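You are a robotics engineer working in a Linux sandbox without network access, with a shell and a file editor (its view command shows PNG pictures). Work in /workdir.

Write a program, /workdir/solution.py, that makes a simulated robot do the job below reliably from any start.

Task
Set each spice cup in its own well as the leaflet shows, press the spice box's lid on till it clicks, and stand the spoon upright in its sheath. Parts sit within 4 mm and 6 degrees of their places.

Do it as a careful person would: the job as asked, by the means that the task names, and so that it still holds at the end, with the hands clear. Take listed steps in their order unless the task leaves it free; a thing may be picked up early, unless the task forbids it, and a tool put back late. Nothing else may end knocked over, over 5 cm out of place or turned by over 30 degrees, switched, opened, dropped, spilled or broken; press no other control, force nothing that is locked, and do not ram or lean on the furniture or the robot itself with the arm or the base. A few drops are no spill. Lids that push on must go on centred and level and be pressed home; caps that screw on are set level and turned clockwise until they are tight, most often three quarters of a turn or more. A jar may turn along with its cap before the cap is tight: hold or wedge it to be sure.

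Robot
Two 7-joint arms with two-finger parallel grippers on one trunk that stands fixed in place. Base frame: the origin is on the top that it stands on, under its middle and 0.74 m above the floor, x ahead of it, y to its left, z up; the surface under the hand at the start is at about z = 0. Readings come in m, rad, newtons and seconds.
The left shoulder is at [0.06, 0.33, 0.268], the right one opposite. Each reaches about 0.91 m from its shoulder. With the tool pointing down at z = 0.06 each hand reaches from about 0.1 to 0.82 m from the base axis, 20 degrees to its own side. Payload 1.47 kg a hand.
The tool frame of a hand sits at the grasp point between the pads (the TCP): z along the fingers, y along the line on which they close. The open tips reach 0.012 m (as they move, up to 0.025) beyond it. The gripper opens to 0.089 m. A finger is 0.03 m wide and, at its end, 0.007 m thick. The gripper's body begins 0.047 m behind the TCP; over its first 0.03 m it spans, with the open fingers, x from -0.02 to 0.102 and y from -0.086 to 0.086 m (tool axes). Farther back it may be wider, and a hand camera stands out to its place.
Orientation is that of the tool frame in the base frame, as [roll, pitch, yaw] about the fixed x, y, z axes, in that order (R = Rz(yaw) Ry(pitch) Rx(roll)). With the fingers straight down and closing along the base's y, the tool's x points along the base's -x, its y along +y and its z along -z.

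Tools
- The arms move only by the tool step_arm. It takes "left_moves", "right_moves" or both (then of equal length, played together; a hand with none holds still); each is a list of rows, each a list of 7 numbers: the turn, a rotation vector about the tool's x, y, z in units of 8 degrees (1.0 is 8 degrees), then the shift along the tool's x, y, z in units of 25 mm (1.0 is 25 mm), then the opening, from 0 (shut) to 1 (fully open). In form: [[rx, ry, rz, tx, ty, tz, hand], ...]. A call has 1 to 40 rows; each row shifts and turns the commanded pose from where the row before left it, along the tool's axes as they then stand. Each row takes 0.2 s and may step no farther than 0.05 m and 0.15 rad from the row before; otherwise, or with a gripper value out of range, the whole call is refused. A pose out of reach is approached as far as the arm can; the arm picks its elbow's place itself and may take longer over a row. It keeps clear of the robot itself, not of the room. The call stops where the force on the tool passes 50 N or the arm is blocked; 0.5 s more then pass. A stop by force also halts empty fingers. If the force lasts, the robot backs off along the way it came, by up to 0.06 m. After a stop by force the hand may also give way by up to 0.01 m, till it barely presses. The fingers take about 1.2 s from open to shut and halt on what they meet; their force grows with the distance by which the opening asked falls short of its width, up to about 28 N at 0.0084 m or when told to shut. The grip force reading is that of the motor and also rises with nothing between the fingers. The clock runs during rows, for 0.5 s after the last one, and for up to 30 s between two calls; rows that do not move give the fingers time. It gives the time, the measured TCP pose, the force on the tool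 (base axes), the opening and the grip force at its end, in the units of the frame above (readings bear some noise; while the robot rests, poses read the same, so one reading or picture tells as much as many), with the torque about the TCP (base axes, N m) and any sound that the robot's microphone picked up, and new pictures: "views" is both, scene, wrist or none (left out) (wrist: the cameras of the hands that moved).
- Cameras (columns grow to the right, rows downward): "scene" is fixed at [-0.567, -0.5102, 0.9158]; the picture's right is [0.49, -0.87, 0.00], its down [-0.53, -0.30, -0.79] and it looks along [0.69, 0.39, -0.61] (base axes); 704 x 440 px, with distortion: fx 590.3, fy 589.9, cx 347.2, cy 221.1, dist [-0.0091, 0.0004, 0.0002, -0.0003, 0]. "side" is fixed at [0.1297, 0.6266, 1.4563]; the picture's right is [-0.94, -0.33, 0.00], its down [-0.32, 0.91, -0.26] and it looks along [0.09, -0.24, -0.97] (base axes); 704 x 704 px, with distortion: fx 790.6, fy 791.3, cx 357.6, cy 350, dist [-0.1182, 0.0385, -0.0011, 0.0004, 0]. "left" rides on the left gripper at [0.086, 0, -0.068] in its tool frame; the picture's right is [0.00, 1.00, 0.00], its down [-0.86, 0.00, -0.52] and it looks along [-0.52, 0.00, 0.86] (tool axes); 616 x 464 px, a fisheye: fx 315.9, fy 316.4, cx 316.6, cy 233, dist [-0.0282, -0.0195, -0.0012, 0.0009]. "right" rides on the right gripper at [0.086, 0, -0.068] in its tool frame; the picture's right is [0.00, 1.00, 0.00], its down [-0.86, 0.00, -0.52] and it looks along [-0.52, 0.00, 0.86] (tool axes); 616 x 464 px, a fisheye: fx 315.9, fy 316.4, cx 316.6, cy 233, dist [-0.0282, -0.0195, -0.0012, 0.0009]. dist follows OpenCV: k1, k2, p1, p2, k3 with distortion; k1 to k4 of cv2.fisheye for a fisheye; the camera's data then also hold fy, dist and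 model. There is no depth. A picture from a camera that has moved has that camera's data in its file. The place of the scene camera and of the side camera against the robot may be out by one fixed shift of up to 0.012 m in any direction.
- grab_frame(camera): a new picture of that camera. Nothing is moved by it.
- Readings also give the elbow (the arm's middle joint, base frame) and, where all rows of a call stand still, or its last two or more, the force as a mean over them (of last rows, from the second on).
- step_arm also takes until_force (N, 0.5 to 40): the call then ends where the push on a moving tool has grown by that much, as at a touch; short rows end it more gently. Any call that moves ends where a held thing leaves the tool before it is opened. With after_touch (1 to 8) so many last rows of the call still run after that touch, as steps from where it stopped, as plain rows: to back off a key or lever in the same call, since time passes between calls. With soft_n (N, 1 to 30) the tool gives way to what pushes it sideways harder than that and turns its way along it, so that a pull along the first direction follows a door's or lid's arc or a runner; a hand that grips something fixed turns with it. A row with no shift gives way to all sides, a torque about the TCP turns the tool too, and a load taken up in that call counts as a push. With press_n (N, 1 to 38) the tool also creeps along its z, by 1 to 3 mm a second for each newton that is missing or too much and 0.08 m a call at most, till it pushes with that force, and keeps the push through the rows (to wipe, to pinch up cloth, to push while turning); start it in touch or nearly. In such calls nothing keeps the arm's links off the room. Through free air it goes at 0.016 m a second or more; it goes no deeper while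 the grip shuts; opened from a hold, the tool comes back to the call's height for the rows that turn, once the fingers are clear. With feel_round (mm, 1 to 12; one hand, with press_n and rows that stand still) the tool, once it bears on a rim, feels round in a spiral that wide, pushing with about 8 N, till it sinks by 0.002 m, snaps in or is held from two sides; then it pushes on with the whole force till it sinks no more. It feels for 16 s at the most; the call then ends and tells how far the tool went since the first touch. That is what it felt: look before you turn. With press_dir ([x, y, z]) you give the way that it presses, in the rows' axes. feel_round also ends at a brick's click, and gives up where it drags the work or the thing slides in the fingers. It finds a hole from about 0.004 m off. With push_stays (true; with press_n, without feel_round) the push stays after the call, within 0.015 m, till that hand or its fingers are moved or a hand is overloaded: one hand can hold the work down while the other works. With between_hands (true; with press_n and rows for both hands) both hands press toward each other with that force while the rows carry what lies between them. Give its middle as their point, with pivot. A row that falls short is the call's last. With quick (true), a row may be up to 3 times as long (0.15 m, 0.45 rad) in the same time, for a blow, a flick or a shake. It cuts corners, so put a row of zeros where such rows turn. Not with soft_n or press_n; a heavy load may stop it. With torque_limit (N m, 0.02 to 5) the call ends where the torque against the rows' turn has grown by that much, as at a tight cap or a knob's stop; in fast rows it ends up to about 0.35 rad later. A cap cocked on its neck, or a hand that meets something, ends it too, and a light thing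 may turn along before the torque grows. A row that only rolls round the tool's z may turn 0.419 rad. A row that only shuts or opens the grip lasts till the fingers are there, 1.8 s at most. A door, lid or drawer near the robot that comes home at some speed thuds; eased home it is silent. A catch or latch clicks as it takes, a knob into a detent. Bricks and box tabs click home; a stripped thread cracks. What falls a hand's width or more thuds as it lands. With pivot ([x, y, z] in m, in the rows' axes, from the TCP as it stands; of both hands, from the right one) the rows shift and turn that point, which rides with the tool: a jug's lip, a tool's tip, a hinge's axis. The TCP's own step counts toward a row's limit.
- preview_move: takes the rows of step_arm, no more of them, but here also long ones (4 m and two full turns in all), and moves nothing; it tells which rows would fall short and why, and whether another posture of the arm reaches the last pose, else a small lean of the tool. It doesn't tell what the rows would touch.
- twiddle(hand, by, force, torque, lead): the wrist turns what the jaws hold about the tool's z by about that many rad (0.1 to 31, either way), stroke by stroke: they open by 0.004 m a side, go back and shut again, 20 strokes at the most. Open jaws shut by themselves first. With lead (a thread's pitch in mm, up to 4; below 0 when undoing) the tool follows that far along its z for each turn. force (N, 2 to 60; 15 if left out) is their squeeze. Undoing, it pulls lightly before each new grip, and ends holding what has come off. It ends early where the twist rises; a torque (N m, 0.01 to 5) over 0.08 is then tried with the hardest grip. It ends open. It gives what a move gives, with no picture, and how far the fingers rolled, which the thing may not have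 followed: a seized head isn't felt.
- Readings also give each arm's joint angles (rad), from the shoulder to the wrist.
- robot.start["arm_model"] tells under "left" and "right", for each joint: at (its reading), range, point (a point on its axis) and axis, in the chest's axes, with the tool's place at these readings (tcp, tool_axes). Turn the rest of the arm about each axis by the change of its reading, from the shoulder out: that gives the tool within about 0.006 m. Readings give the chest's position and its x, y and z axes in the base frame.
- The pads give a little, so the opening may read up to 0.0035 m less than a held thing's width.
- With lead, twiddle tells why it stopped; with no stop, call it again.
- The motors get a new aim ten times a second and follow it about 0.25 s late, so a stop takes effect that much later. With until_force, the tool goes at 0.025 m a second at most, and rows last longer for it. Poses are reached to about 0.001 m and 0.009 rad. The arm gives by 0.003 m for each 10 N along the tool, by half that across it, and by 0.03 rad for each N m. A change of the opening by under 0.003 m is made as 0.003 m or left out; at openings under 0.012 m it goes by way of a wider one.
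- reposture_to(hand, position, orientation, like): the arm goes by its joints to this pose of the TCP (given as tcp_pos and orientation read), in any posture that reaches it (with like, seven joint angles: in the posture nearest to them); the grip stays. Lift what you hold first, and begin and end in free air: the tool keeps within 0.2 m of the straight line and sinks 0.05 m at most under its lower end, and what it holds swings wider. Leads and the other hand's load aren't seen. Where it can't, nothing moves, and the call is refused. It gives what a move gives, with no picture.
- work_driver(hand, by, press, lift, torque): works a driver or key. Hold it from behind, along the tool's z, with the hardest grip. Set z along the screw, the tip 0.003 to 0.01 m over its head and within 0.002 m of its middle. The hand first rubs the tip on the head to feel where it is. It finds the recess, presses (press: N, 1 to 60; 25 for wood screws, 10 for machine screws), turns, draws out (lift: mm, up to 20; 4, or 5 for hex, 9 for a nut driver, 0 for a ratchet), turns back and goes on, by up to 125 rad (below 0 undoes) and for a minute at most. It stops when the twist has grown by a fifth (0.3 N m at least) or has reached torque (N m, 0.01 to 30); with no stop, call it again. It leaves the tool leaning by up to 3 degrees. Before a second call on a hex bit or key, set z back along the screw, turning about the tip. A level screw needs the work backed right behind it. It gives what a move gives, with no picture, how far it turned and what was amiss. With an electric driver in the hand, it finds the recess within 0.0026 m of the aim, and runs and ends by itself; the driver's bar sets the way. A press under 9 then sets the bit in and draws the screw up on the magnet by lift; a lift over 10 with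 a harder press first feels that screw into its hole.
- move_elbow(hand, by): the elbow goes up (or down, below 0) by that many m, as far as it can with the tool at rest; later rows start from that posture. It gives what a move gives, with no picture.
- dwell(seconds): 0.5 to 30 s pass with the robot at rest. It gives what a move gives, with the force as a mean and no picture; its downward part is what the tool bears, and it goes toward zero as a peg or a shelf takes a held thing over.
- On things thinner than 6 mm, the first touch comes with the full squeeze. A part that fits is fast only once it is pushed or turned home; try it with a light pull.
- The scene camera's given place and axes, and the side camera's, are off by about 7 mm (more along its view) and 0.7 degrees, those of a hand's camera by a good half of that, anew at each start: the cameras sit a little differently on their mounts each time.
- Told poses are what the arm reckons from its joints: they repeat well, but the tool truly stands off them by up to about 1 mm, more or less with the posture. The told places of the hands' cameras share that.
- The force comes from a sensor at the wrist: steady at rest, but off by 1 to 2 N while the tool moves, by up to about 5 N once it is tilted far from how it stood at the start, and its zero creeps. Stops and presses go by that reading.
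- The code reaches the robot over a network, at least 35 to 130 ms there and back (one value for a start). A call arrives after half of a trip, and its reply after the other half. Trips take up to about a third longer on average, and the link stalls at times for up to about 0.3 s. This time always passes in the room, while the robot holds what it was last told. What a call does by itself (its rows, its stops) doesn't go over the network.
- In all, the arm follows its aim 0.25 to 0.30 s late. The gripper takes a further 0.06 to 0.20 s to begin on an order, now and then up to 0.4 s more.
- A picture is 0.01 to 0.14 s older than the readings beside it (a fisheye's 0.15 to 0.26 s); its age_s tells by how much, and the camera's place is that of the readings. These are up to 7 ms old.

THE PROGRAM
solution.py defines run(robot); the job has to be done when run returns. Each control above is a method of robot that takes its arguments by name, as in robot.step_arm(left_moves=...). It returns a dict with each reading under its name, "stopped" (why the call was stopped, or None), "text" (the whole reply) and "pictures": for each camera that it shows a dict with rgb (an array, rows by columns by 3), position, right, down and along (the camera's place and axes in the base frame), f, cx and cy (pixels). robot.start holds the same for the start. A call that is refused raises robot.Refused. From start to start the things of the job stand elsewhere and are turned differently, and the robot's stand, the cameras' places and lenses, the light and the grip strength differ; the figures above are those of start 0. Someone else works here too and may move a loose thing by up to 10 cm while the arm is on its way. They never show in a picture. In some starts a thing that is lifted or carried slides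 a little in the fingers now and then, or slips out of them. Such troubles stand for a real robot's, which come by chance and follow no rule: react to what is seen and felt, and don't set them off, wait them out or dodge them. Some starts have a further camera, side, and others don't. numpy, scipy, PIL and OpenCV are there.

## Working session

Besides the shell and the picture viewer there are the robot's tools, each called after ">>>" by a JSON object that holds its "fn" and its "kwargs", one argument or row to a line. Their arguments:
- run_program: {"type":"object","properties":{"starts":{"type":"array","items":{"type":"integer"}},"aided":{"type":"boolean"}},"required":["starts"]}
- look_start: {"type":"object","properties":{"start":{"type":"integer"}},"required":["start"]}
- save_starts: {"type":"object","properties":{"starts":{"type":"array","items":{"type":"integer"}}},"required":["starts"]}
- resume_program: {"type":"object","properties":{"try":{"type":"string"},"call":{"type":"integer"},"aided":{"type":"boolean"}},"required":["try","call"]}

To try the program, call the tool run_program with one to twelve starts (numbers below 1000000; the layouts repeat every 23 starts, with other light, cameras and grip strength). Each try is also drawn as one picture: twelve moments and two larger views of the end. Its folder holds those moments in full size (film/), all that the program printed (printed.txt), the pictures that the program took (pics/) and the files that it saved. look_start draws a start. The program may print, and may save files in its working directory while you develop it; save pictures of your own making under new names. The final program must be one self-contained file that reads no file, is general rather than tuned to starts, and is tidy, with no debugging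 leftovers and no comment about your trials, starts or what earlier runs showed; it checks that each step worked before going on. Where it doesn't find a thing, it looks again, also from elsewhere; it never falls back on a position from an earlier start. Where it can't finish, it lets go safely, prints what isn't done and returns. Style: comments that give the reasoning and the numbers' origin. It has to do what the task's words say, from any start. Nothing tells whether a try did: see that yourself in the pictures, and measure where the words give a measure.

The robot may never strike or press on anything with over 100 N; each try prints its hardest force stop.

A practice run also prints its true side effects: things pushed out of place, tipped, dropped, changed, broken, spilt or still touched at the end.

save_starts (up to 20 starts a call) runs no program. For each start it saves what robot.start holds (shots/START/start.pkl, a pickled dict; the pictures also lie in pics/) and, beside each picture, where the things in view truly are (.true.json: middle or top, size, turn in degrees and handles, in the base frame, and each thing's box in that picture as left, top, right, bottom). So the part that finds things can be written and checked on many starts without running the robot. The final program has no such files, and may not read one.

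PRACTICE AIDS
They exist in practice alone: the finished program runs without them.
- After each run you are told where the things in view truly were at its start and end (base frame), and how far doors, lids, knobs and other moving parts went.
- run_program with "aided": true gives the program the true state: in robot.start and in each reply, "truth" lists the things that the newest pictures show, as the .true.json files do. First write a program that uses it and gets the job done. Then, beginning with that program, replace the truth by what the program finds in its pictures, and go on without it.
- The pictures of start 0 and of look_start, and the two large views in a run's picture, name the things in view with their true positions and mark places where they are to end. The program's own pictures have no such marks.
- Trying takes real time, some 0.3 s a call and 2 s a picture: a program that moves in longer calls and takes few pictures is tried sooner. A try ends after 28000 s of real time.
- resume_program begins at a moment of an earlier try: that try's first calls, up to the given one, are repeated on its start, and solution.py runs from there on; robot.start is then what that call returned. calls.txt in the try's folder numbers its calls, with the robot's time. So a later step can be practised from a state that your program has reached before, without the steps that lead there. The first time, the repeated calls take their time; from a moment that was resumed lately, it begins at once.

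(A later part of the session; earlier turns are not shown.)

```bash
cd /workdir; cat src/d_arm.py src/e_table.py
```

```text
# ------------------------------------------------------------------------------------ the arms

# yaw is the direction of the hand's camera side; lean tilts the hand's body toward that side.
Pose = namedtuple("Pose", "x y z yaw lean", defaults=[0.0])

TRAVEL_Z = 0.17  # puts the fingertips 4 cm over the spoon, the tallest of the parts
# Heading, reach and height at which a hand is clear of the wall, the leaflet and the other arm.
REST = {"left": (60 * DEG, 0.28, 0.34), "right": (25 * DEG, 0.26, 0.34)}
# The arm as its arm_model gives it: upper arm, forearm and hand, each as (along, across).
UPPER_ARM, FOREARM, HAND = (0.293, 0.0525), (0.3425, 0.0775), (0.247, 0.076)
TWISTS = np.arange(-165, 166, 5) * DEG  # 10 degrees short of the last joint's stops
# With the fingertips at the table, a hand that leans farther touches it with wrist or camera.
LEANS = np.arange(-60, 26, 5) * DEG


def tool_axes(yaw, lean):
    return Rotation.from_euler("yxz", [-lean, np.pi, yaw]).as_matrix()


def backed(pose, by):
    """The pose drawn back along the fingers."""
    return Pose(*(pose[:3] - by * tool_axes(pose.yaw, pose.lean)[:, 2]), pose.yaw, pose.lean)


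class Arm:
    def __init__(self, robot, name):
        self.robot, self.name, self.reply = robot, name, robot.start
        model = robot.start["arm_model"][name]
        self.shoulder = np.add(model["point"][0], robot.start["chest position"])
        self.handed = -np.sign(model["axis"][0][2])  # the sense in which joints 1 and 7 count
        told = robot.start["pictures"][name]
        camera = np.array([told["right"], told["down"], told["along"]]).T
        self.mount = np.r_[(told["position"] - self.read("tcp_pos")) @ self.axes,
                           Rotation.from_matrix(self.axes.T @ camera).as_rotvec()]
        self.opening = FULL_OPENING
        self.hold = None
        self.clicks = 0

    def read(self, reading):
        return np.array(self.reply[f"{self.name}_{reading}"])

    @property
    def axes(self):
        return Rotation.from_euler("xyz", self.read("orientation")).as_matrix()

    @property
    def pose(self):
        axes = self.axes
        return Pose(*self.read("tcp_pos"), np.arctan2(axes[0, 1], -axes[1, 1]),
                    np.arcsin(-axes[2, 0]))

    @property
    def foot(self):
        """Where the held part's foot is."""
        return self.hold.frame(self.read("tcp_pos"), self.axes)[0]

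    def heading(self, place):
        return np.arctan2(place[1] - self.shoulder[1], place[0] - self.shoulder[0])

    def polar(self, pose):
        """A pose as heading and reach from the shoulder, height, twist off the heading and lean."""
        heading = self.heading(pose)
        return np.array([heading, distance(pose, self.shoulder), pose.z,
                         wrap(pose.yaw - heading), pose.lean])

    def at(self, heading, reach, z, twist=0.0, lean=0.0):
        return Pose(*(self.shoulder[:2] + reach * unit(heading)), z, heading + twist, lean)

    def over(self, place, z, twist=0.0):
        """The upright pose nearest over a place at which the hand has room to turn right round.

        It then sweeps 0.135 m, which has to miss both the arm's own base and the mast's pole.
        """
        place = [max(place[0], 0.14), place[1]]
        span = 0.97 * (np.hypot(*UPPER_ARM) + np.hypot(*FOREARM))  # the elbow stays a little bent
        farthest = HAND[1] + np.sqrt(span ** 2 - (z + HAND[0] - self.shoulder[2]) ** 2)
        return self.at(self.heading(place), np.clip(distance(place, self.shoulder), 0.25, farthest),
                       z, np.clip(wrap(twist), *TWISTS[[0, -1]]))

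    def path(self, goal, step=0.03):
        """Poses up to the goal, on an arc round the arm's base and without winding the wrist."""
        start = self.polar(self.pose)
        wound = self.handed * self.read("joint angles")[6]
        start[3] = wound + wrap(start[3] - wound)
        way = self.polar(goal) - start
        length = np.linalg.norm([way[0] * (start[1] + max(way[1], 0)), way[1], way[2]])
        count = int(np.ceil(max(1, length / step, np.hypot(way[0] + way[3], way[4]) / 0.12)))
        return [self.at(*(start + way * part)) for part in np.arange(1, count + 1) / count]

    def rows(self, poses):
        rows, tcp, axes = [], self.read("tcp_pos"), self.axes
        for pose in poses:
            aim = tool_axes(pose.yaw, pose.lean)
            turn = Rotation.from_matrix(axes.T @ aim).as_rotvec() / (8 * DEG)
            rows.append([*turn, *((pose[:3] - tcp) @ axes / 0.025), self.opening / FULL_OPENING])
            tcp, axes = np.array(pose[:3]), aim
        return np.array(rows).tolist()

    def reaches(self, first, *more):
        """Whether the arm can go to these poses in turn. A preview's rows may be long ones."""
        rows = self.rows([*self.path(first)[::-4][::-1], *more])
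        return "fall short" not in self.robot.preview_move(**{f"{self.name}_moves": rows})["text"]

    def step(self, rows, **options):
        try:
            self.reply = self.robot.step_arm(**{f"{self.name}_moves": rows}, **options)
        except self.robot.Refused as refusal:
            raise Setback(f"a move was refused: {refusal}") from refusal
        self.clicks += "snap" in (self.reply.get("heard") or "")
        if self.hold and ("left the tool" in (self.reply["stopped"] or "")
                          or self.read("grip_width") < 0.4 * self.hold.part.width):
            name, place, self.hold = self.hold.name, upright(self.foot), None
            raise Slip(name, place)

    def go(self, goal, step=0.03):
        poses = self.path(goal, step)
        for first in range(0, len(poses), 40):
            self.step(self.rows(poses[first:first + 40]))
            if self.reply["stopped"]:
                raise Setback(f"the {self.name} arm was stopped: {self.reply['stopped']}")
        if np.linalg.norm(np.subtract(self.pose[:3], goal[:3])) > 0.006:
            raise Setback(f"the {self.name} arm fell short")

    def lift(self, by, step=0.015):
        self.go(self.pose._replace(z=self.pose.z + by), step)

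    def feel(self, goal, force=4.0):
        """Creep toward the goal till something is touched; returns how far it still is."""
        self.step(self.rows(self.path(goal, 0.003)[:40]), until_force=force)
        return np.linalg.norm(np.subtract(self.pose[:3], goal[:3]))

    def grip(self, opening):
        self.opening = opening
        self.step([[0.0] * 6 + [opening / FULL_OPENING]])
        return float(self.read("grip_width"))

    def look(self):
        """A picture after a still row, since the picture is older than the pose given with it."""
        self.step([[0.0] * 6 + [self.opening / FULL_OPENING]], views="wrist")
        return View(self.reply["pictures"][self.name], self.mount, self.read("tcp_pos"), self.axes,
                    float(self.read("grip_width")))

    def square_up(self):
        """With the hand upright, bring the elbow back into the vertical plane through it."""
        if max(abs(self.read("joint angles")[[2, 4]])) < 0.2:
            return
        heading, reach, z, twist, _ = self.polar(self.pose)
        out, up = reach - HAND[1], z + HAND[0] - self.shoulder[2]
        upper, fore, span = np.hypot(*UPPER_ARM), np.hypot(*FOREARM), np.hypot(out, up)
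        at_shoulder, at_elbow = np.arccos(np.clip(
            [(upper ** 2 + span ** 2 - fore ** 2) / (2 * upper * span),
             (upper ** 2 + fore ** 2 - span ** 2) / (2 * upper * fore)], -1, 1))
        crank, fore_crank = np.arctan2(*UPPER_ARM[::-1]), np.arctan2(*FOREARM[::-1])
        pitch = np.pi / 2 - np.arctan2(up, out) - at_shoulder - crank
        bend = np.pi - at_elbow + crank + fore_crank
        joints = [-self.handed * heading, pitch, 0, bend, 0, np.pi - pitch - bend,
                  self.handed * twist]
        with suppress(self.robot.Refused):  # the arm then works on as it stands
            self.reply = self.robot.reposture_to(
                hand=self.name, position=self.read("tcp_pos").tolist(),
                orientation=self.read("orientation").tolist(), like=np.array(joints).tolist())

    def rise(self, z=TRAVEL_Z):
        """Draw the hand back along its fingers, then out from the base and upright at height z."""
        if self.pose.z < 0.13:
            self.go(backed(self.pose, min(0.09, 0.14 - self.pose.z)), 0.02)
        _, _, height, twist, lean = self.polar(self.pose)
        goal = self.over(self.pose, max(height, z), twist)
        if abs(lean) > 3 * DEG or np.linalg.norm(np.subtract(goal[:3], self.pose[:3])) > 0.01:
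            self.go(goal)

    def park(self):
        self.rise(REST[self.name][2])
        self.go(self.at(*REST[self.name]), 0.04)
        self.square_up()


# A part that is carried: how to fit it, convex bodies that cover all of it that is not glass, its
# radius and height, how far above its foot the fingertips take it, the opening that they come
# with, the width that they then read, and the scatter in the measure of its swing in the hand.
Part = namedtuple("Part", "fit bodies radius height grip opening width scatter")
# 18 mm of a cup's wall are a firm hold and leave the fingertips 6 mm over the wells' plate.
CUP = Part(fit_cup, [cylinder(CUP_R + 0.002, 0, CUP_H)], CUP_R, CUP_H, CUP_H - 0.018,
           0.07, 0.0505, 2 * DEG)
LID_SECTION = [(LID_RING[0] - 0.002, LID_H), (LID_R, LID_H), (LID_R, 0), (LID_R - 0.007, 0)]
LID = Part(fit_lid, [np.array([[*(r * unit((step + end) * 15 * DEG)), z] for r, z in LID_SECTION
                               for end in (0, 1)]) for step in range(24)],
           LID_R, KNOB_TOP, LID_H + 0.0035, 0.05, 0.0276, 0.8 * DEG)
# This puts the pads on the top of the handle, which is thicker than the bowl above it.
SPOON = Part(fit_spoon, SPOON_BODIES, BOWL_HALF_W, SPOON_L, 0.056, 0.04, 0.0096, 4 * DEG)
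# A cup on its side, to be taken by its two ends; its turn is square to its axis.
LYING_CUP = CUP._replace(height=2 * CUP_R, grip=CUP_R, width=CUP_H - 0.001)
PARTS = {"lid": LID, "spoon": SPOON, **dict.fromkeys(WELLS, CUP)}


class Hold:
    """How a part at some place is taken by a hand of that yaw and lean, and then sits in it.

    x is where its gripped point is in the tool's axes, its turn against the hand's yaw, its roll
    about the tool's x and the hand's lean at which it is upright.
    """

    def __init__(self, name, place, yaw, lean=0.0, aside=0.0, opening=None, part=None):
        self.name, self.place, self.yaw, self.part = name, place, yaw, part or PARTS[name]
        self.opening = opening or self.part.opening
        tilt, roll = tilts_for(place, yaw)
        deeper = 0.0
        if self.part is CUP:  # the fingertips have to pass the widest line of one that is lying
            deeper = 0.4 * CUP_R * max(0.0, np.sin(tilt - lean))
        elif self.part is LID:  # the corners of slanting fingertips have to stay off its glass
            deeper = -FINGER_HALF * abs(np.tan(tilt - lean))
        self.depth = self.part.height - self.part.grip + 2 * abs(deeper)  # how far it is in the hand
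        self.x = np.array([aside, 0, tip_reach(self.part.width) - deeper, place[3] - yaw, roll,
                           lean - tilt])
        self.grain = None

    def frame(self, tcp, axes, x=None):
        x = self.x if x is None else x
        own = axes @ tool_axes(0, x[5]).T @ Rotation.from_euler("zx", x[3:5]).as_matrix()
        return put(x[:3], tcp, axes) - self.part.grip * own[:, 2], own

    def pose(self, place, yaw):
        """The hand's pose that has the part at that place, or as near its tilt as it can lean."""
        lean = max(self.x[5] + tilts_for(place, yaw)[0], LEANS[0])
        offset, _ = self.frame(np.zeros(3), tool_axes(yaw, lean))
        return Pose(*(place[:3] - offset), yaw, lean)

    @property
    def grasp(self):
        return self.pose(self.place, self.yaw)

    def resting(self, spot, yaw):
        """A place in which the part can be left: upright if the hand can lean so far, else lying.

        A cup rights itself from 35 degrees. The spoon is laid as flat as the hand can.
        """
        least, most = LEANS[[0, -1]] - self.x[5]
        if self.part is not SPOON and least < 35 * DEG:
            return upright(spot)
        tilt = np.clip(most if most > -least else least, -np.pi / 2, np.pi / 2)
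        return tilted([*spot, self.part.width / 2], [*(np.sin(tilt) * unit(yaw)), np.cos(tilt)])

    def bodies(self, view):
        return [put(body, *self.frame(view.tcp, view.axes)) for body in self.part.bodies]

    def close_on(self, pose, view):
        """The fingers have just shut on the part, and so centred and squared it."""
        gripped = put(np.array([0, 0, self.part.grip]), *frame(self.place))
        self.x[:3] = (gripped - view.tcp) @ view.axes * [1, 0, 1]
        self.x[4:] = 0.0, pose.lean - tilts_for(self.place, pose.yaw)[0]
        self.grain = self._grain(view, self.x)

    def measure(self, view):
        """Flat pads leave a part free to slide along them and to swing about their line."""
        if self.part is CUP:
            x = self._follow_grain(view)
        else:
            slack = [0.0005 + 0.004 * abs(np.sin(self.x[5])), 0.001, 0.004, 0, 0.01, 0.08]
            fit = self.part.fit([view.unmasked()], self.x, slack,
                                lambda x: self.frame(view.tcp, view.axes, x))
            print("hold", self.name, ((fit.x - self.x) * 1e3).round(1), round(fit.quality, 2))  # DEV
            x = fit.x if fit.quality > 0.45 else None
        if x is None:
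            raise Unseen(f"the {self.name} cannot be made out in the hand")
        if abs(x[2] - self.x[2]) > 0.0015 or abs(x[5] - self.x[5]) > self.part.scatter:  # DEV
            print("MOVED in hand", self.name, ((x - self.x) * 1e3).round(1).tolist())  # DEV
        self.x[[0, 2]] = x[[0, 2]]
        if abs(x[5] - self.x[5]) > self.part.scatter:
            self.x[5] = x[5]

    def _follow_grain(self, view):
        """The pads hide too much of a cup's rim, so it is followed by the grain of its spice."""
        def match(x):
            # A swing shifts the grain much as a slide does, and is the less likely of the two.
            return np.corrcoef(self.grain, self._grain(view, x))[0, 1] - abs(x[5] - self.x[5])

        # The grain matches itself by 0.45 or more, and by chance by up to 0.25.
        if match(self.x) > 0.45:
            return self.x
        best = max((self.x + [0, 0, slide, 0, 0, swing * DEG] for swing in np.arange(-12, 13, 1.5)
                    for slide in np.arange(-0.008, 0.014, 0.0004)), key=match)
        print("grain", round(match(self.x), 2), round(match(best), 2))  # DEV
        return best if match(best) > 0.3 else None

    def _grain(self, view, x):
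        patch = block(*[np.arange(-0.015, 0.015, 0.0007)] * 2, [CUP_H - 0.004])
        return view.values(view.layers["grain"],
                           view.project(put(patch, *self.frame(view.tcp, view.axes, x))))

# ----------------------------------------------------------------------------------- the table

CELL = 0.005
GRID = np.stack(np.meshgrid(np.arange(-0.2, 1.05, CELL), np.arange(-0.6, 0.95, CELL),
                            indexing="ij"), -1)  # a little more than the hands reach
MARGIN = 0.015  # the room that the hand likes to have from the things round it

# The robot's mast as upright cylinders (x, y, radius, top): its foot, the two ends of the plate
# on that, and the pole, which leans back by 14 degrees.
MAST = [(0, 0, 0.045, 0.1), (0.05, 0, 0.037, 0.1), (-0.09, 0, 0.04, 0.1),
        *((-0.02 - 0.25 * (top - 0.2), 0, 0.025, top) for top in (0.2, 0.3, 0.4, 0.5))]


def hand_points(pose, width=FULL_OPENING):
    """Points on the outside of the hand."""
    tip, across = tip_reach(width), np.array([-1, 1])
    along = [-FINGER_HALF, 0, FINGER_HALF]
    points = np.vstack([
        block(along, across * (width / 2 + TIP_THICK), [tip]),
        block(along, across * (width / 2 + FINGER_THICK), [tip - TIP_LENGTH]),
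        block(along, across * (width / 2 + 0.03), [-0.03]),  # the fingers' linkage
        block([-0.02, 0, 0.02], across * (width / 2 + 0.042), [-0.047]),
        block([0.05, 0.075, 0.102], [-0.025, 0, 0.025], [-0.047]),  # the camera
        block([0.115], across * 0.025, [-0.08]),
        block([-0.04, 0.04], [-0.055, 0, 0.055], [-0.075]),  # the body
        *(ring(0.05, back, count=16) for back in np.arange(-0.2, -0.09, 0.02)),
        ring(HAND[1] + 0.045, -HAND[0], count=16)])  # the wrist, to whichever side it stands out
    return put(points, np.array(pose[:3]), tool_axes(pose.yaw, pose.lean))


class Table:
    """What is known of the table: the places of the parts and where it was seen to be bare."""

    def __init__(self):
        self.box = None
        self.loose = {}  # places of the standing cups, the lid, and the spoon in its stand
        self.lost = {}  # last known places of parts that slipped or are no longer seen there
        self.stand = None  # its place once the spoon is out of it
        self.seated = []  # the cups in their wells
        self.closed = False
        self.bare = np.zeros(GRID.shape[:2], bool)
        self.room = None

    @property
    def filled(self):
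        return [WELLS[name] for name in self.seated]

    def home(self, name):
        """Where a part is to be set down. The leaflet has the spoon's bowl edgewise to the box."""
        if name == "lid":
            return upright(self.box, LID_REST)
        if name == "spoon":
            return upright(sheath_centre(self.box), FLOOR, self.box[3])
        return upright(well_centre(self.box, WELLS[name]), FLOOR)

    def is_home(self, name, place):
        """A lid with one side up on the box's rim is tilted by only 2 degrees."""
        return (np.linalg.norm(place[:3] - self.home(name)[:3]) < 0.004
                and tilt_of(place) < (1.2 * DEG if name == "lid" else UPRIGHT_ENOUGH))

    def lose(self, name, place):
        self.loose.pop(name, None)
        self.lost[name] = place

    def confirm_box(self, view, hidden=()):
        """Measure the box afresh; False if it is no longer where it was."""
        if self.closed:  # the lid's height depends on how far it has been pressed
            fit = fit_edges([view], CLOSED_BOX_EDGES, self.box, [0.003, 0.003, 0.001, 0.01, 0, 0],
                            hidden=hidden)
        else:
            fit = fit_box([view], self.box, self.filled, hidden, [0.003, 0.003, 0, 0.01, 0, 0])
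        print("box", ((fit.x - self.box) * 1e3).round(1), round(fit.quality, 2), round(fit.shown, 2))  # DEV
        if fit.quality < 0.55 or distance(fit.x, self.box) > 0.004:
            return False
        self.box = upright(fit.x, turn=fit.x[3])
        return True

    def spot_box(self, view, hidden=()):
        """Search the whole picture for the box; says whether it was found."""
        fit = spot_closed_box(view, hidden) if self.closed else spot_box(view, self.filled, hidden)
        if fit:
            self.box = fit.x
        return bool(fit) and self.confirm_box(view, hidden)

    def posts(self, without=None):
        """The mast and the parts as upright cylinders (x, y, radius, top)."""
        posts = [*MAST, (*self.box[:2], BOX_R, BOX_SHOULDER),
                 (*sheath_centre(self.box), SHEATH_R, SHEATH_TOP)]
        posts += [(*well_centre(self.box, well), CUP_R, FLOOR + CUP_H) for well in self.filled]
        stand = (np.sqrt(2) * STAND_HALF, STAND_H)
        sizes = {"lid": [(LID_R, LID_H), (KNOB_R, KNOB_TOP)],
                 "spoon": [stand, (BOWL_HALF_W, FLOOR + SPOON_L)]}
        if self.closed:
            posts += [(*self.box[:2], radius, LID_REST + top) for radius, top in sizes["lid"]]
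        if self.stand is not None:
            posts.append((*self.stand[:2], *stand))
        for name, place in self.loose.items():
            if name != without:
                posts += [(*place[:2], *size) for size in sizes.get(name, [(CUP_R, CUP_H)])]
        return np.array(posts)

    def lookalikes(self):
        """Bodies round the known things that could be taken for a fallen part, or hide some of it."""
        cups = [*map(self.home, self.seated),
                *(place for name, place in self.loose.items() if name in WELLS)]
        bodies = [put(ring(CUP_R, CUP_H), *frame(cup)) for cup in cups]
        bodies.append(cylinder(SHEATH_R, 0, SHEATH_TOP, sheath_centre(self.box)))
        return bodies + [put(1.1 * STAND_BODY, *frame(stand))
                         for stand in (self.stand, self.loose.get("spoon")) if stand is not None]

    def bodies(self):
        """The mast and the known parts, 4 mm oversize."""
        return [cylinder(radius + 0.004, 0, top + 0.004, centre)
                for *centre, radius, top in self.posts()]

    def strays(self, views):
        """Places of unknown things as big as a cup or the spoon, where the table was bare."""
        found = []
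        for view in views:
            things = ndimage.binary_opening((view.layers["thing"] > 0) & view.masked(self.bodies()))
            labels, _ = ndimage.label(things)
            sizes = np.bincount(labels.ravel(), things.ravel())
            sizes[labels[~ndimage.binary_erosion(view.clear, iterations=2)]] = 0  # these go on unseen
            for label in np.flatnonzero(sizes > 100):
                rays = view.rays(np.argwhere(labels == label)[:, ::-1])
                # What shows of such a thing is about a cup's radius up.
                patch = view.eye + rays * (CUP_R - view.eye[2]) / np.minimum(rays[:, 2:], -0.01)
                spot = patch.mean(0)
                if (0.015 < distance(patch, spot).max() < 0.07 and self.room_at(patch).min() > 0
                        and all(distance(spot, other) > 0.04 for other in found)):
                    found.append(spot)
        print("strays", np.round(found, 3).tolist())  # DEV
        return found

    def note(self, views, wanted=(*WELLS, "lid", "spoon")):
        """Take in what the pictures show; returns the names of the loose parts seen."""
        def slant(view, place):
            return distance(view.eye, place) / view.eye[2]

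        sightings = sorted(((slant(view, place), place, tint) for view in views
                            for place, tint in spot_cups(view)
                            if distance(place, self.box) > BOX_R), key=lambda each: each[0])
        cups = []  # each cup's place comes from its steepest view, its colour from them all
        for _, place, _ in sightings:
            if all(distance(place, other) > CUP_R for other, _ in cups):
                tints = [tint for _, at, tint in sightings if distance(at, place) < CUP_R]
                cups.append((place, np.median(tints, 0)))
        seen = self._name_cups(cups)

        finders = {"lid": spot_lid}
        if self.stand is None:  # from above, the stand looks much the same without the spoon
            finders["spoon"] = partial(spot_stand, cups=[place for place, _ in cups])
        for name in set(finders) & set(wanted):
            fits = [(view, fit.x) for view in views if (fit := finders[name](view))
                    and distance(fit.x, self.box) > BOX_R]
            if fits:
                seen[name] = min(fits, key=lambda each: slant(*each))[1]
        self.loose.update(seen)
        self._map_bare(views)
        return set(seen)

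    def _name_cups(self, cups):
        """Match cups to spices, one each, by colour; a cup that has not moved tends to its name."""
        names = [name for name in WELLS if name not in self.seated]
        if not cups or not names:
            return {}
        gaps = np.array([[spice_gap(tint, name) for name in names] for _, tint in cups])
        moved = np.array([[name in self.loose and distance(place, self.loose[name]) > CUP_R
                           for name in names] for place, _ in cups])
        return {names[column]: cups[row][0]
                for row, column in zip(*linear_sum_assignment(gaps + 0.1 * moved))
                if gaps[row, column] < 0.4}

    def _map_bare(self, views):
        """Whatever is neither table nor a known part (leaflet, jar, robot) counts as tall."""
        for view in views:
            pixels = view.project(np.dstack([GRID, np.zeros(GRID.shape[:2])]))
            self.bare |= ((view.values(view.layers["table"], pixels) > 0.5)
                          & view.values(view.clear, pixels, 0)
                          & (distance(GRID, view.eye) < 1.6 * view.eye[2]))
        for *centre, radius, _ in self.posts():
            self.bare |= distance(GRID, centre) < radius + 0.01
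        # Specks and slivers under 35 mm across are shadows and glints.
        bare = cv2.morphologyEx(self.bare.astype(np.uint8), cv2.MORPH_CLOSE, np.ones((7, 7))) > 0
        self.room = CELL * (ndimage.distance_transform_edt(bare) - ndimage.distance_transform_edt(~bare))

    def room_at(self, points):
        """Distance to the nearest tall thing; below zero inside it."""
        cells = (points[..., :2] - GRID[0, 0]) / CELL
        return ndimage.map_coordinates(self.room, [cells[..., 0], cells[..., 1]], order=1)

    def tall_room(self, points):
        """The room that these points have from tall things; the leaflet's top is 0.27 m up."""
        low = points[points[:, 2] < 0.27]
        return 1.0 if self.room is None else self.room_at(low).min(initial=1.0)

    def crowding(self, points, without=None, margin=MARGIN):
        """A cost for coming within the margin of parts and within 40 mm of tall things.

        Meeting a part costs more than several near misses. Tall things count little, as they lean
        away.
        """
        posts = self.posts(without)
        gaps = np.maximum(distance(points[:, None], posts) - posts[:, 2],
                          points[:, None, 2] - posts[:, 3]).min(0)
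        return (np.sum(np.maximum(0, 1 - gaps / margin) ** 2) + 3 * np.sum(gaps < 0)
                + 0.15 * max(0, 1 - self.tall_room(points) / 0.04) ** 2)

    def clear_height(self, path, radius):
        """The height for the foot of a part that is carried along these points.

        It clears by 12 mm whatever the part draws near to, and always the height of a cup, in
        case one was moved into the way. No higher, so that a part that slips has not far to fall.
        """
        posts = self.posts()
        gaps = distance(np.array(path)[:, None], posts) - posts[:, 2] - radius
        near = gaps.min(0) < np.clip(gaps[0] - 0.002, 0.005, 0.03)
        return max([FLOOR + CUP_H, *posts[near, 3]]) + 0.012

    def free_spots(self, arm, radius):
        """The best places on the arm's side to set down such a part, each with a cost."""
        spots = GRID[::6, ::6].reshape(-1, 2)
        posts = self.posts()
        gap = (distance(spots[:, None], posts) - posts[:, 2]).min(1) - radius
        reach = distance(spots, arm.shoulder)
        lack = sum(np.maximum(0, want) for want in
                   (0.05 - gap, radius + 0.07 - self.room_at(spots), 0.25 - reach, reach - 0.6,
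                    0.16 - spots[:, 0], -np.sign(arm.shoulder[1]) * spots[:, 1] - 0.05))
        costs = 20 * lack + distance(spots, arm.pose)
        return [(costs[index], spots[index]) for index in np.argsort(costs)[:50]]

    def finger_room(self, pose, width):
        """The least gap from fingers that are down in the box to its rim or to a cup in it."""
        tips, fingers = (put(block(np.linspace(-FINGER_HALF, FINGER_HALF, 7),
                                   np.array([-1, 1]) * (width / 2 + thick), [0]),
                             np.array(pose[:3]), tool_axes(pose.yaw, 0))
                         for thick in (TIP_THICK, FINGER_THICK))
        # RIM_R is the middle of a wall that is 3 mm thick.
        return min([RIM_R - 0.0015 - distance(tips, self.box).max(),
                    *(distance(fingers, well_centre(self.box, well)).min() - CUP_R
                      for well in self.filled)])
```

```bash
cd /workdir; sed -n 1,300p src/f_job.py
```

```text
# ------------------------------------------------------------------------------------- the job

# Poses (heading in degrees, reach, lean in degrees) from which each camera, 0.33 m up, sees its
# side of the table. They keep the right hand off the wall and both off the robot's mast.
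SURVEY = {"right": [(50, 0.42, -16), (80, 0.33, -8)],
          "left": [(30, 0.28, 0), (30, 0.48, -16), (-5, 0.5, -16), (-40, 0.4, -16), (-65, 0.28, 0)]}
SECOND_SURVEY = {"right": [(35, 0.26, 0), (60, 0.26, 8), (80, 0.26, 0)],
                 "left": [(85, 0.28, 0), (50, 0.42, -8), (10, 0.6, -16), (-15, 0.3, 0),
                          (-50, 0.36, 8)]}
CUP_RELEASE = 0.0555  # frees the cup by 1.7 mm a side; the next cup is only 12 mm from it
CUP_NARROW = 0.0585  # the opening to come down with where there is no room for the usual one
# Between two cups the fingers fit only if they stand out toward the rim, where the gap widens.
# The cup is then held this far from the middle of the pads, which are 30 mm wide.
ASIDE = 0.0075
HOVER = 0.11  # how far back from a grasp the hand comes in, along its fingers
TRIES = 6


class Job:
    def __init__(self, robot):
        self.arms = [Arm(robot, "right"), Arm(robot, "left")]
        self.arm = self.arms[-1]  # the one at work; the other is parked
        self.table = Table()
        self.failed_poses = []

    def use(self, arm):
        if arm is not self.arm:
            self.arm.park()
            self.arm = arm
        return arm

    def arm_for(self, place):
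        return self.use(min(self.arms, key=lambda arm: distance(arm.shoulder, place)))

    def travel(self, goal):
        """Go to a pose; from above, by way of the rest pose, if something tall is in between."""
        arm = self.arm
        rooms = [self.table.tall_room(hand_points(pose, arm.opening))
                 for pose in (arm.pose, *arm.path(goal))]
        if min(rooms) < min(0.01, rooms[0] - 0.01, rooms[-1] - 0.01):
            print("detour", np.round([rooms[0], min(rooms), rooms[-1]], 3))  # DEV
            twist = arm.polar(goal)[3]
            arm.park()
            arm.go(arm.at(*REST[arm.name], twist), 0.04)
            arm.go(arm.over(goal, REST[arm.name][2], twist), 0.04)
        arm.go(goal, 0.04)

    # Looking.

    def sweep(self, survey):
        views = []
        for arm in self.arms:
            self.use(arm).park()
            arm.opening = FULL_OPENING
            for heading, reach, lean in survey[arm.name]:
                arm.go(arm.at(heading * DEG, reach, 0.33, 0, lean * DEG), 0.04)
                views.append(arm.look())
        return views

    def look_down(self, place, z, twist=0.0):
        """A picture from over a place; the camera's tilt puts it a little behind the TCP."""
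        arm = self.arm
        self.travel(arm.over(place[:2] + 0.015 * unit(arm.heading(place) + twist), z, twist))
        return arm.look()

    def prepare(self):
        """Find the box, calibrate each hand's camera on it, and find the other parts."""
        for arm in self.arms:
            arm.park()
        views = []
        for survey in (SURVEY, SECOND_SURVEY):
            views += self.sweep(survey)
            if fit := best_fit(filter(None, map(spot_box, views)), 0):
                break
        else:
            raise Setback("the box is not found")
        self.table.box = fit.x
        for arm in reversed(self.arms):
            views += self.calibrate(self.use(arm))
        self.table.note(views)

    def calibrate(self, arm):
        """Views from two heights and three sides tell the mount's errors from the box's place."""
        for _ in range(3):
            box = self.table.box[:2]
            views = [self.look_down(box - back * unit(arm.heading(box)), z, twist * DEG)
                     for back, z, twist in ((0, 0.3, 0), (0, 0.16, 0), (0.07, 0.17, 80),
                                            (0.07, 0.17, -80))]
            latest = next(filter(None, map(spot_box, reversed(views))), None)
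            self.table.box = latest.x if latest else self.table.box
            fit = fit_box(views, self.table.box, calibrate=True)
            # The box may have been moved between the views; then they do not all agree.
            if fit.quality > 0.72:
                self.table.box, arm.mount[:] = fit.x[:6], fit.x[6:]
                return views
        raise Setback(f"the {arm.name} camera cannot be calibrated on the box")

    def hidden(self, view):
        return self.arm.hold.bodies(view) if self.arm.hold else []

    def find_box(self):
        """Look for the box from higher up, where the view takes in the 10 cm it may have gone."""
        print("MOVED box?")  # DEV
        arm, table = self.arm, self.table
        arm.rise(0.22)
        for twist in (0, 70, -70, 140):
            view = self.look_down(table.box, 0.25, twist * DEG)
            if table.spot_box(view, self.hidden(view)):
                return
        raise Setback("the box is not found")

    def look_round(self, spot, sides):
        """Slanting pictures of a spot, from those of these directions where the hand has room."""
        arm, views = self.arm, []
        for twist in sorted(wrap(np.array(sides) * DEG - arm.heading(spot))):
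            for out in (0.06, 0.11, 0.0):
                pose = arm.over(spot[:2] + out * unit(arm.heading(spot) + twist), 0.15, twist)
                if self.table.crowding(hand_points(pose)) < 0.15:
                    self.travel(pose)
                    views.append(arm.look())
                    break
        return views

    def spot_fallen(self, name, views, near):
        table = self.table
        if name == "lid":
            return spot_fallen_lid(views, near)
        if name == "spoon":
            return spot_fallen_spoon(views, near, table.lookalikes())
        return spot_fallen_cup(views, name, near, table.lookalikes(), table.bodies())

    def find_fallen(self, name, spot):
        """Look at a spot from all round for a part that is not standing on the table."""
        arm = self.arm_for(spot)
        arm.rise()
        arm.opening = FULL_OPENING
        sides = arm.heading(spot) / DEG + np.array([-135, -45, 45, 135])
        for _ in range(2):  # the second round is centred on what the first has found
            views = self.look_round(spot, sides)
            fit = self.spot_fallen(name, views, spot) if len(views) > 1 else None
            # The leaflet's printed cups look like real ones, but are not over bare table.
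            if not fit or self.table.room_at(fit.x[None])[0] < 0:
                return None
            foot, axes = frame(fit.x)
            spot = foot + PARTS[name].height / 2 * axes[:, 2]
            print("MOVED fallen", name, spot.round(4), round(tilt_of(fit.x) / DEG), round(fit.quality, 2))  # DEV
            sides = np.arctan2(axes[1, 2], axes[0, 2]) / DEG + np.array([-120, -30, 30, 120])
        return fit.x

    def search(self, name):
        """Find a part, round its last known place first and then all over the table."""
        table, last = self.table, self.table.lost.get(name)

        def look_near():
            self.arm_for(last).rise(0.33)
            self.arm.opening = FULL_OPENING
            return [self.look_down(last, 0.33, twist * DEG) for twist in (-45, 45)]

        looks = [partial(self.sweep, SECOND_SURVEY), partial(self.sweep, SURVEY)]
        for look in looks if last is None else [look_near, *looks]:
            views = look()
            if name in table.note(views, [name]):
                return table.loose[name]
            spots = [spot for spot in table.strays(views)
                     if any(distance(spot, arm.shoulder) < 0.8 for arm in self.arms)][:3]
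            if look is look_near:  # what lies in or on a known thing is no stray
                spots = [*sorted(spots, key=partial(distance, last)), last, table.box]
            for spot in spots:
                if (place := self.find_fallen(name, spot)) is not None:
                    table.lose(name, place)
                    return place
        raise Setback(f"the {name} is not found")

    # Taking and setting down.

    def choose(self, options, margin=MARGIN):
        """Of the (cost, hold, place, yaw) offered, the best for which the hand has room and reach."""
        arm, rated = self.arm, []
        for cost, hold, place, yaw in options:
            pose = hold.pose(place, yaw)
            twist = wrap(yaw - arm.heading(place))
            # With the wrist nearer than this to the base, the elbow swings far out behind.
            wrist = distance(backed(pose, HAND[0]), arm.shoulder) - HAND[1] * np.cos(pose.lean)
            if wrist > 0.14 and abs(twist) < TWISTS[-1] + DEG:
                points = np.vstack([hand_points(backed(pose, by), hold.opening)
                                    for by in (0, HOVER / 2, HOVER)])
                cost += self.table.crowding(points, hold.name, margin) + 0.05 * twist ** 2
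                cost += 0.5 * sum(distance(pose, bad) < 0.02 and abs(wrap(yaw - bad.yaw)) < 0.4
                                  for bad in self.failed_poses)
                rated.append((cost, hold, place, pose, twist))
        for cost, hold, place, pose, twist in sorted(rated, key=lambda each: each[0])[:60]:
            if arm.reaches(arm.over(place, TRAVEL_Z, twist), backed(pose, HOVER), pose):
                print("chosen", round(cost, 2), round(twist / DEG), round(pose.lean / DEG), hold.x[0], hold.opening)  # DEV
                return hold, place, pose.yaw
        raise Setback("no grasp or place is within reach")

    def approach(self, name, place, holds):
        """Hover over a part, ready for the best of the (cost, hold) that holds offers."""
        arm = self.arm_for(place)
        arm.rise()
        self.travel(min((arm.over(place, TRAVEL_Z, twist * DEG) for twist in (0, 80, -80, 160)),
                        key=lambda pose: max(0.1, self.table.crowding(hand_points(pose)))))
        arm.square_up()
        hold = self.choose((cost, hold, hold.place, hold.yaw)
                           for cost, hold in holds(name, place))[0]
        self.failed_poses.append(hold.grasp)  # till the part is in the hand
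        arm.opening = hold.opening
        twist = wrap(hold.yaw - arm.heading(place))
        if abs(twist - arm.polar(arm.pose)[3]) > 45 * DEG:
            self.travel(arm.over(place, TRAVEL_Z, twist))
        arm.go(backed(hold.grasp, HOVER))
        return hold

    def take(self, hold):
        """From a hover: look once more from just over the part, go down round it and grip it."""
        arm, table, part, name = self.arm, self.table, hold.part, hold.name
        arm.go(backed(hold.grasp, hold.depth + 0.015), 0.015)
        if name in table.loose:  # a fallen part has only just been measured, and from several sides
            view, slack = arm.look(), [0.003, 0.003, 0, 0, 0, 0]
            if part is SPOON:
                fit = fit_cover([view], [*SPOON_BODIES, STAND_BODY - [0, 0, FLOOR]], [hold.place],
                                slack)
            else:
                fit = part.fit([view], hold.place, slack)
            print("pre", name, ((fit.x - hold.place)[:2] * 1e3).round(1), round(fit.quality, 2))  # DEV
            if fit.quality < 0.55 or distance(fit.x, hold.place) > 0.005:
                table.lose(name, hold.place)
                raise Setback(f"the {name} is not where it was")
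            hold.place = fit.x
        if arm.feel(hold.grasp) > 0.004:
            raise Setback(f"a finger met something at the {name}")
        if abs(arm.grip(0.0) - part.width) > 0.004:
            arm.grip(hold.opening)
            raise Setback(f"the fingers missed the {name}")
        view = arm.look()
        hold.close_on(arm.pose, view)
        self.failed_poses.clear()
        arm.hold = hold
        if part is SPOON and name in table.loose:
            table.stand = table.loose[name]
        table.lose(name, hold.place)

    def leaning_holds(self, name, place, most):
        """Near its base the hand has to lean outward and at full stretch inward, by up to most."""
        outward = 1 if distance(place, self.arm.shoulder) < 0.5 else -1
        for twist, degrees in product(TWISTS[::3], range(5, most + 1, 5)):
            yaw = self.arm.heading(place) + twist
            lean = outward * np.sign(np.cos(twist)) * degrees * DEG
            yield 0.3 + 0.5 * abs(lean) + (outward * lean < 0), Hold(name, place, yaw, lean)

    def fallen_holds(self, name, place):
        """Holds whose pads meet a tilted part about squarely, with the camera on its top's side."""
        leans = LEANS[LEANS > -40 * DEG]
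        for yaw, lean in product(self.arm.heading(place) + TWISTS, leans):
            tilt, roll = tilts_for(place, yaw)
            if abs(roll) < 18 * DEG and -30 * DEG < tilt < 190 * DEG:
                cost = 3 * abs(roll) + 2 * abs(lean - tilt)
                yield cost, Hold(name, place, yaw, lean)
                if name in WELLS and abs(lean - tilt) < 6 * DEG:  # it may be among those in the box
                    for aside in (0, ASIDE, -ASIDE):
                        yield cost + 0.3, Hold(name, place, yaw, lean, aside, CUP_NARROW)
        if name in WELLS and abs(tilt_of(place) - np.pi / 2) < 10 * DEG:
            # As a last resort it is taken by its ends, only to be laid where there is more room.
            middle = put(np.array([0, 0, CUP_H / 2]), *frame(place))
            lying = upright(middle, middle[2] - CUP_R, np.arctan2(place[5], place[4]))
            for turn, lean in product((0, np.pi), np.arange(-35, 36, 5) * DEG):
                yield 5 + abs(lean), Hold(name, lying, lying[3] + turn, lean, part=LYING_CUP)

    def fetch(self, name, holds):
        """Take a cup or the lid, ready to be put in place; False if it has fallen into that."""
        table = self.table
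        for _ in range(6):
            place = table.loose[name] if name in table.loose else self.search(name)
            if table.is_home(name, place):
                return False
            standing = name in table.loose
            hold = self.approach(name, place, holds if standing else self.fallen_holds)
            if standing:  # it may have been moved while the arm was on its way
                if name not in table.note([self.arm.look()], [name]):
                    table.lose(name, place)
                if name not in table.loose or distance(table.loose[name], place) > 0.012:
                    print("MOVED", name)  # DEV
                    continue
                hold.place = table.loose[name]
            self.take(hold)
            if name == "lid" or standing and abs(hold.x[5]) < UPRIGHT_ENOUGH:
                return True
            self.set_aside()  # a leaning hand has no room in the box, so it takes the cup anew
        raise Setback(f"the {name} cannot be taken upright")

    def carry(self, place, yaw):
        """Lift the held part just clear of what lies on the way and bring it over the place."""
        arm, hold = self.arm, self.arm.hold
        goal, radius = hold.pose(place, yaw), max(hold.part.radius, 0.04)
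        tipping = abs(goal.lean - arm.pose.lean)
        way = [each[:2] for each in (arm.foot, *arm.path(goal), place)]
        height = self.table.clear_height(way, radius) + radius * tipping
        if arm.foot[2] < height:
            arm.lift(height - arm.foot[2])
```

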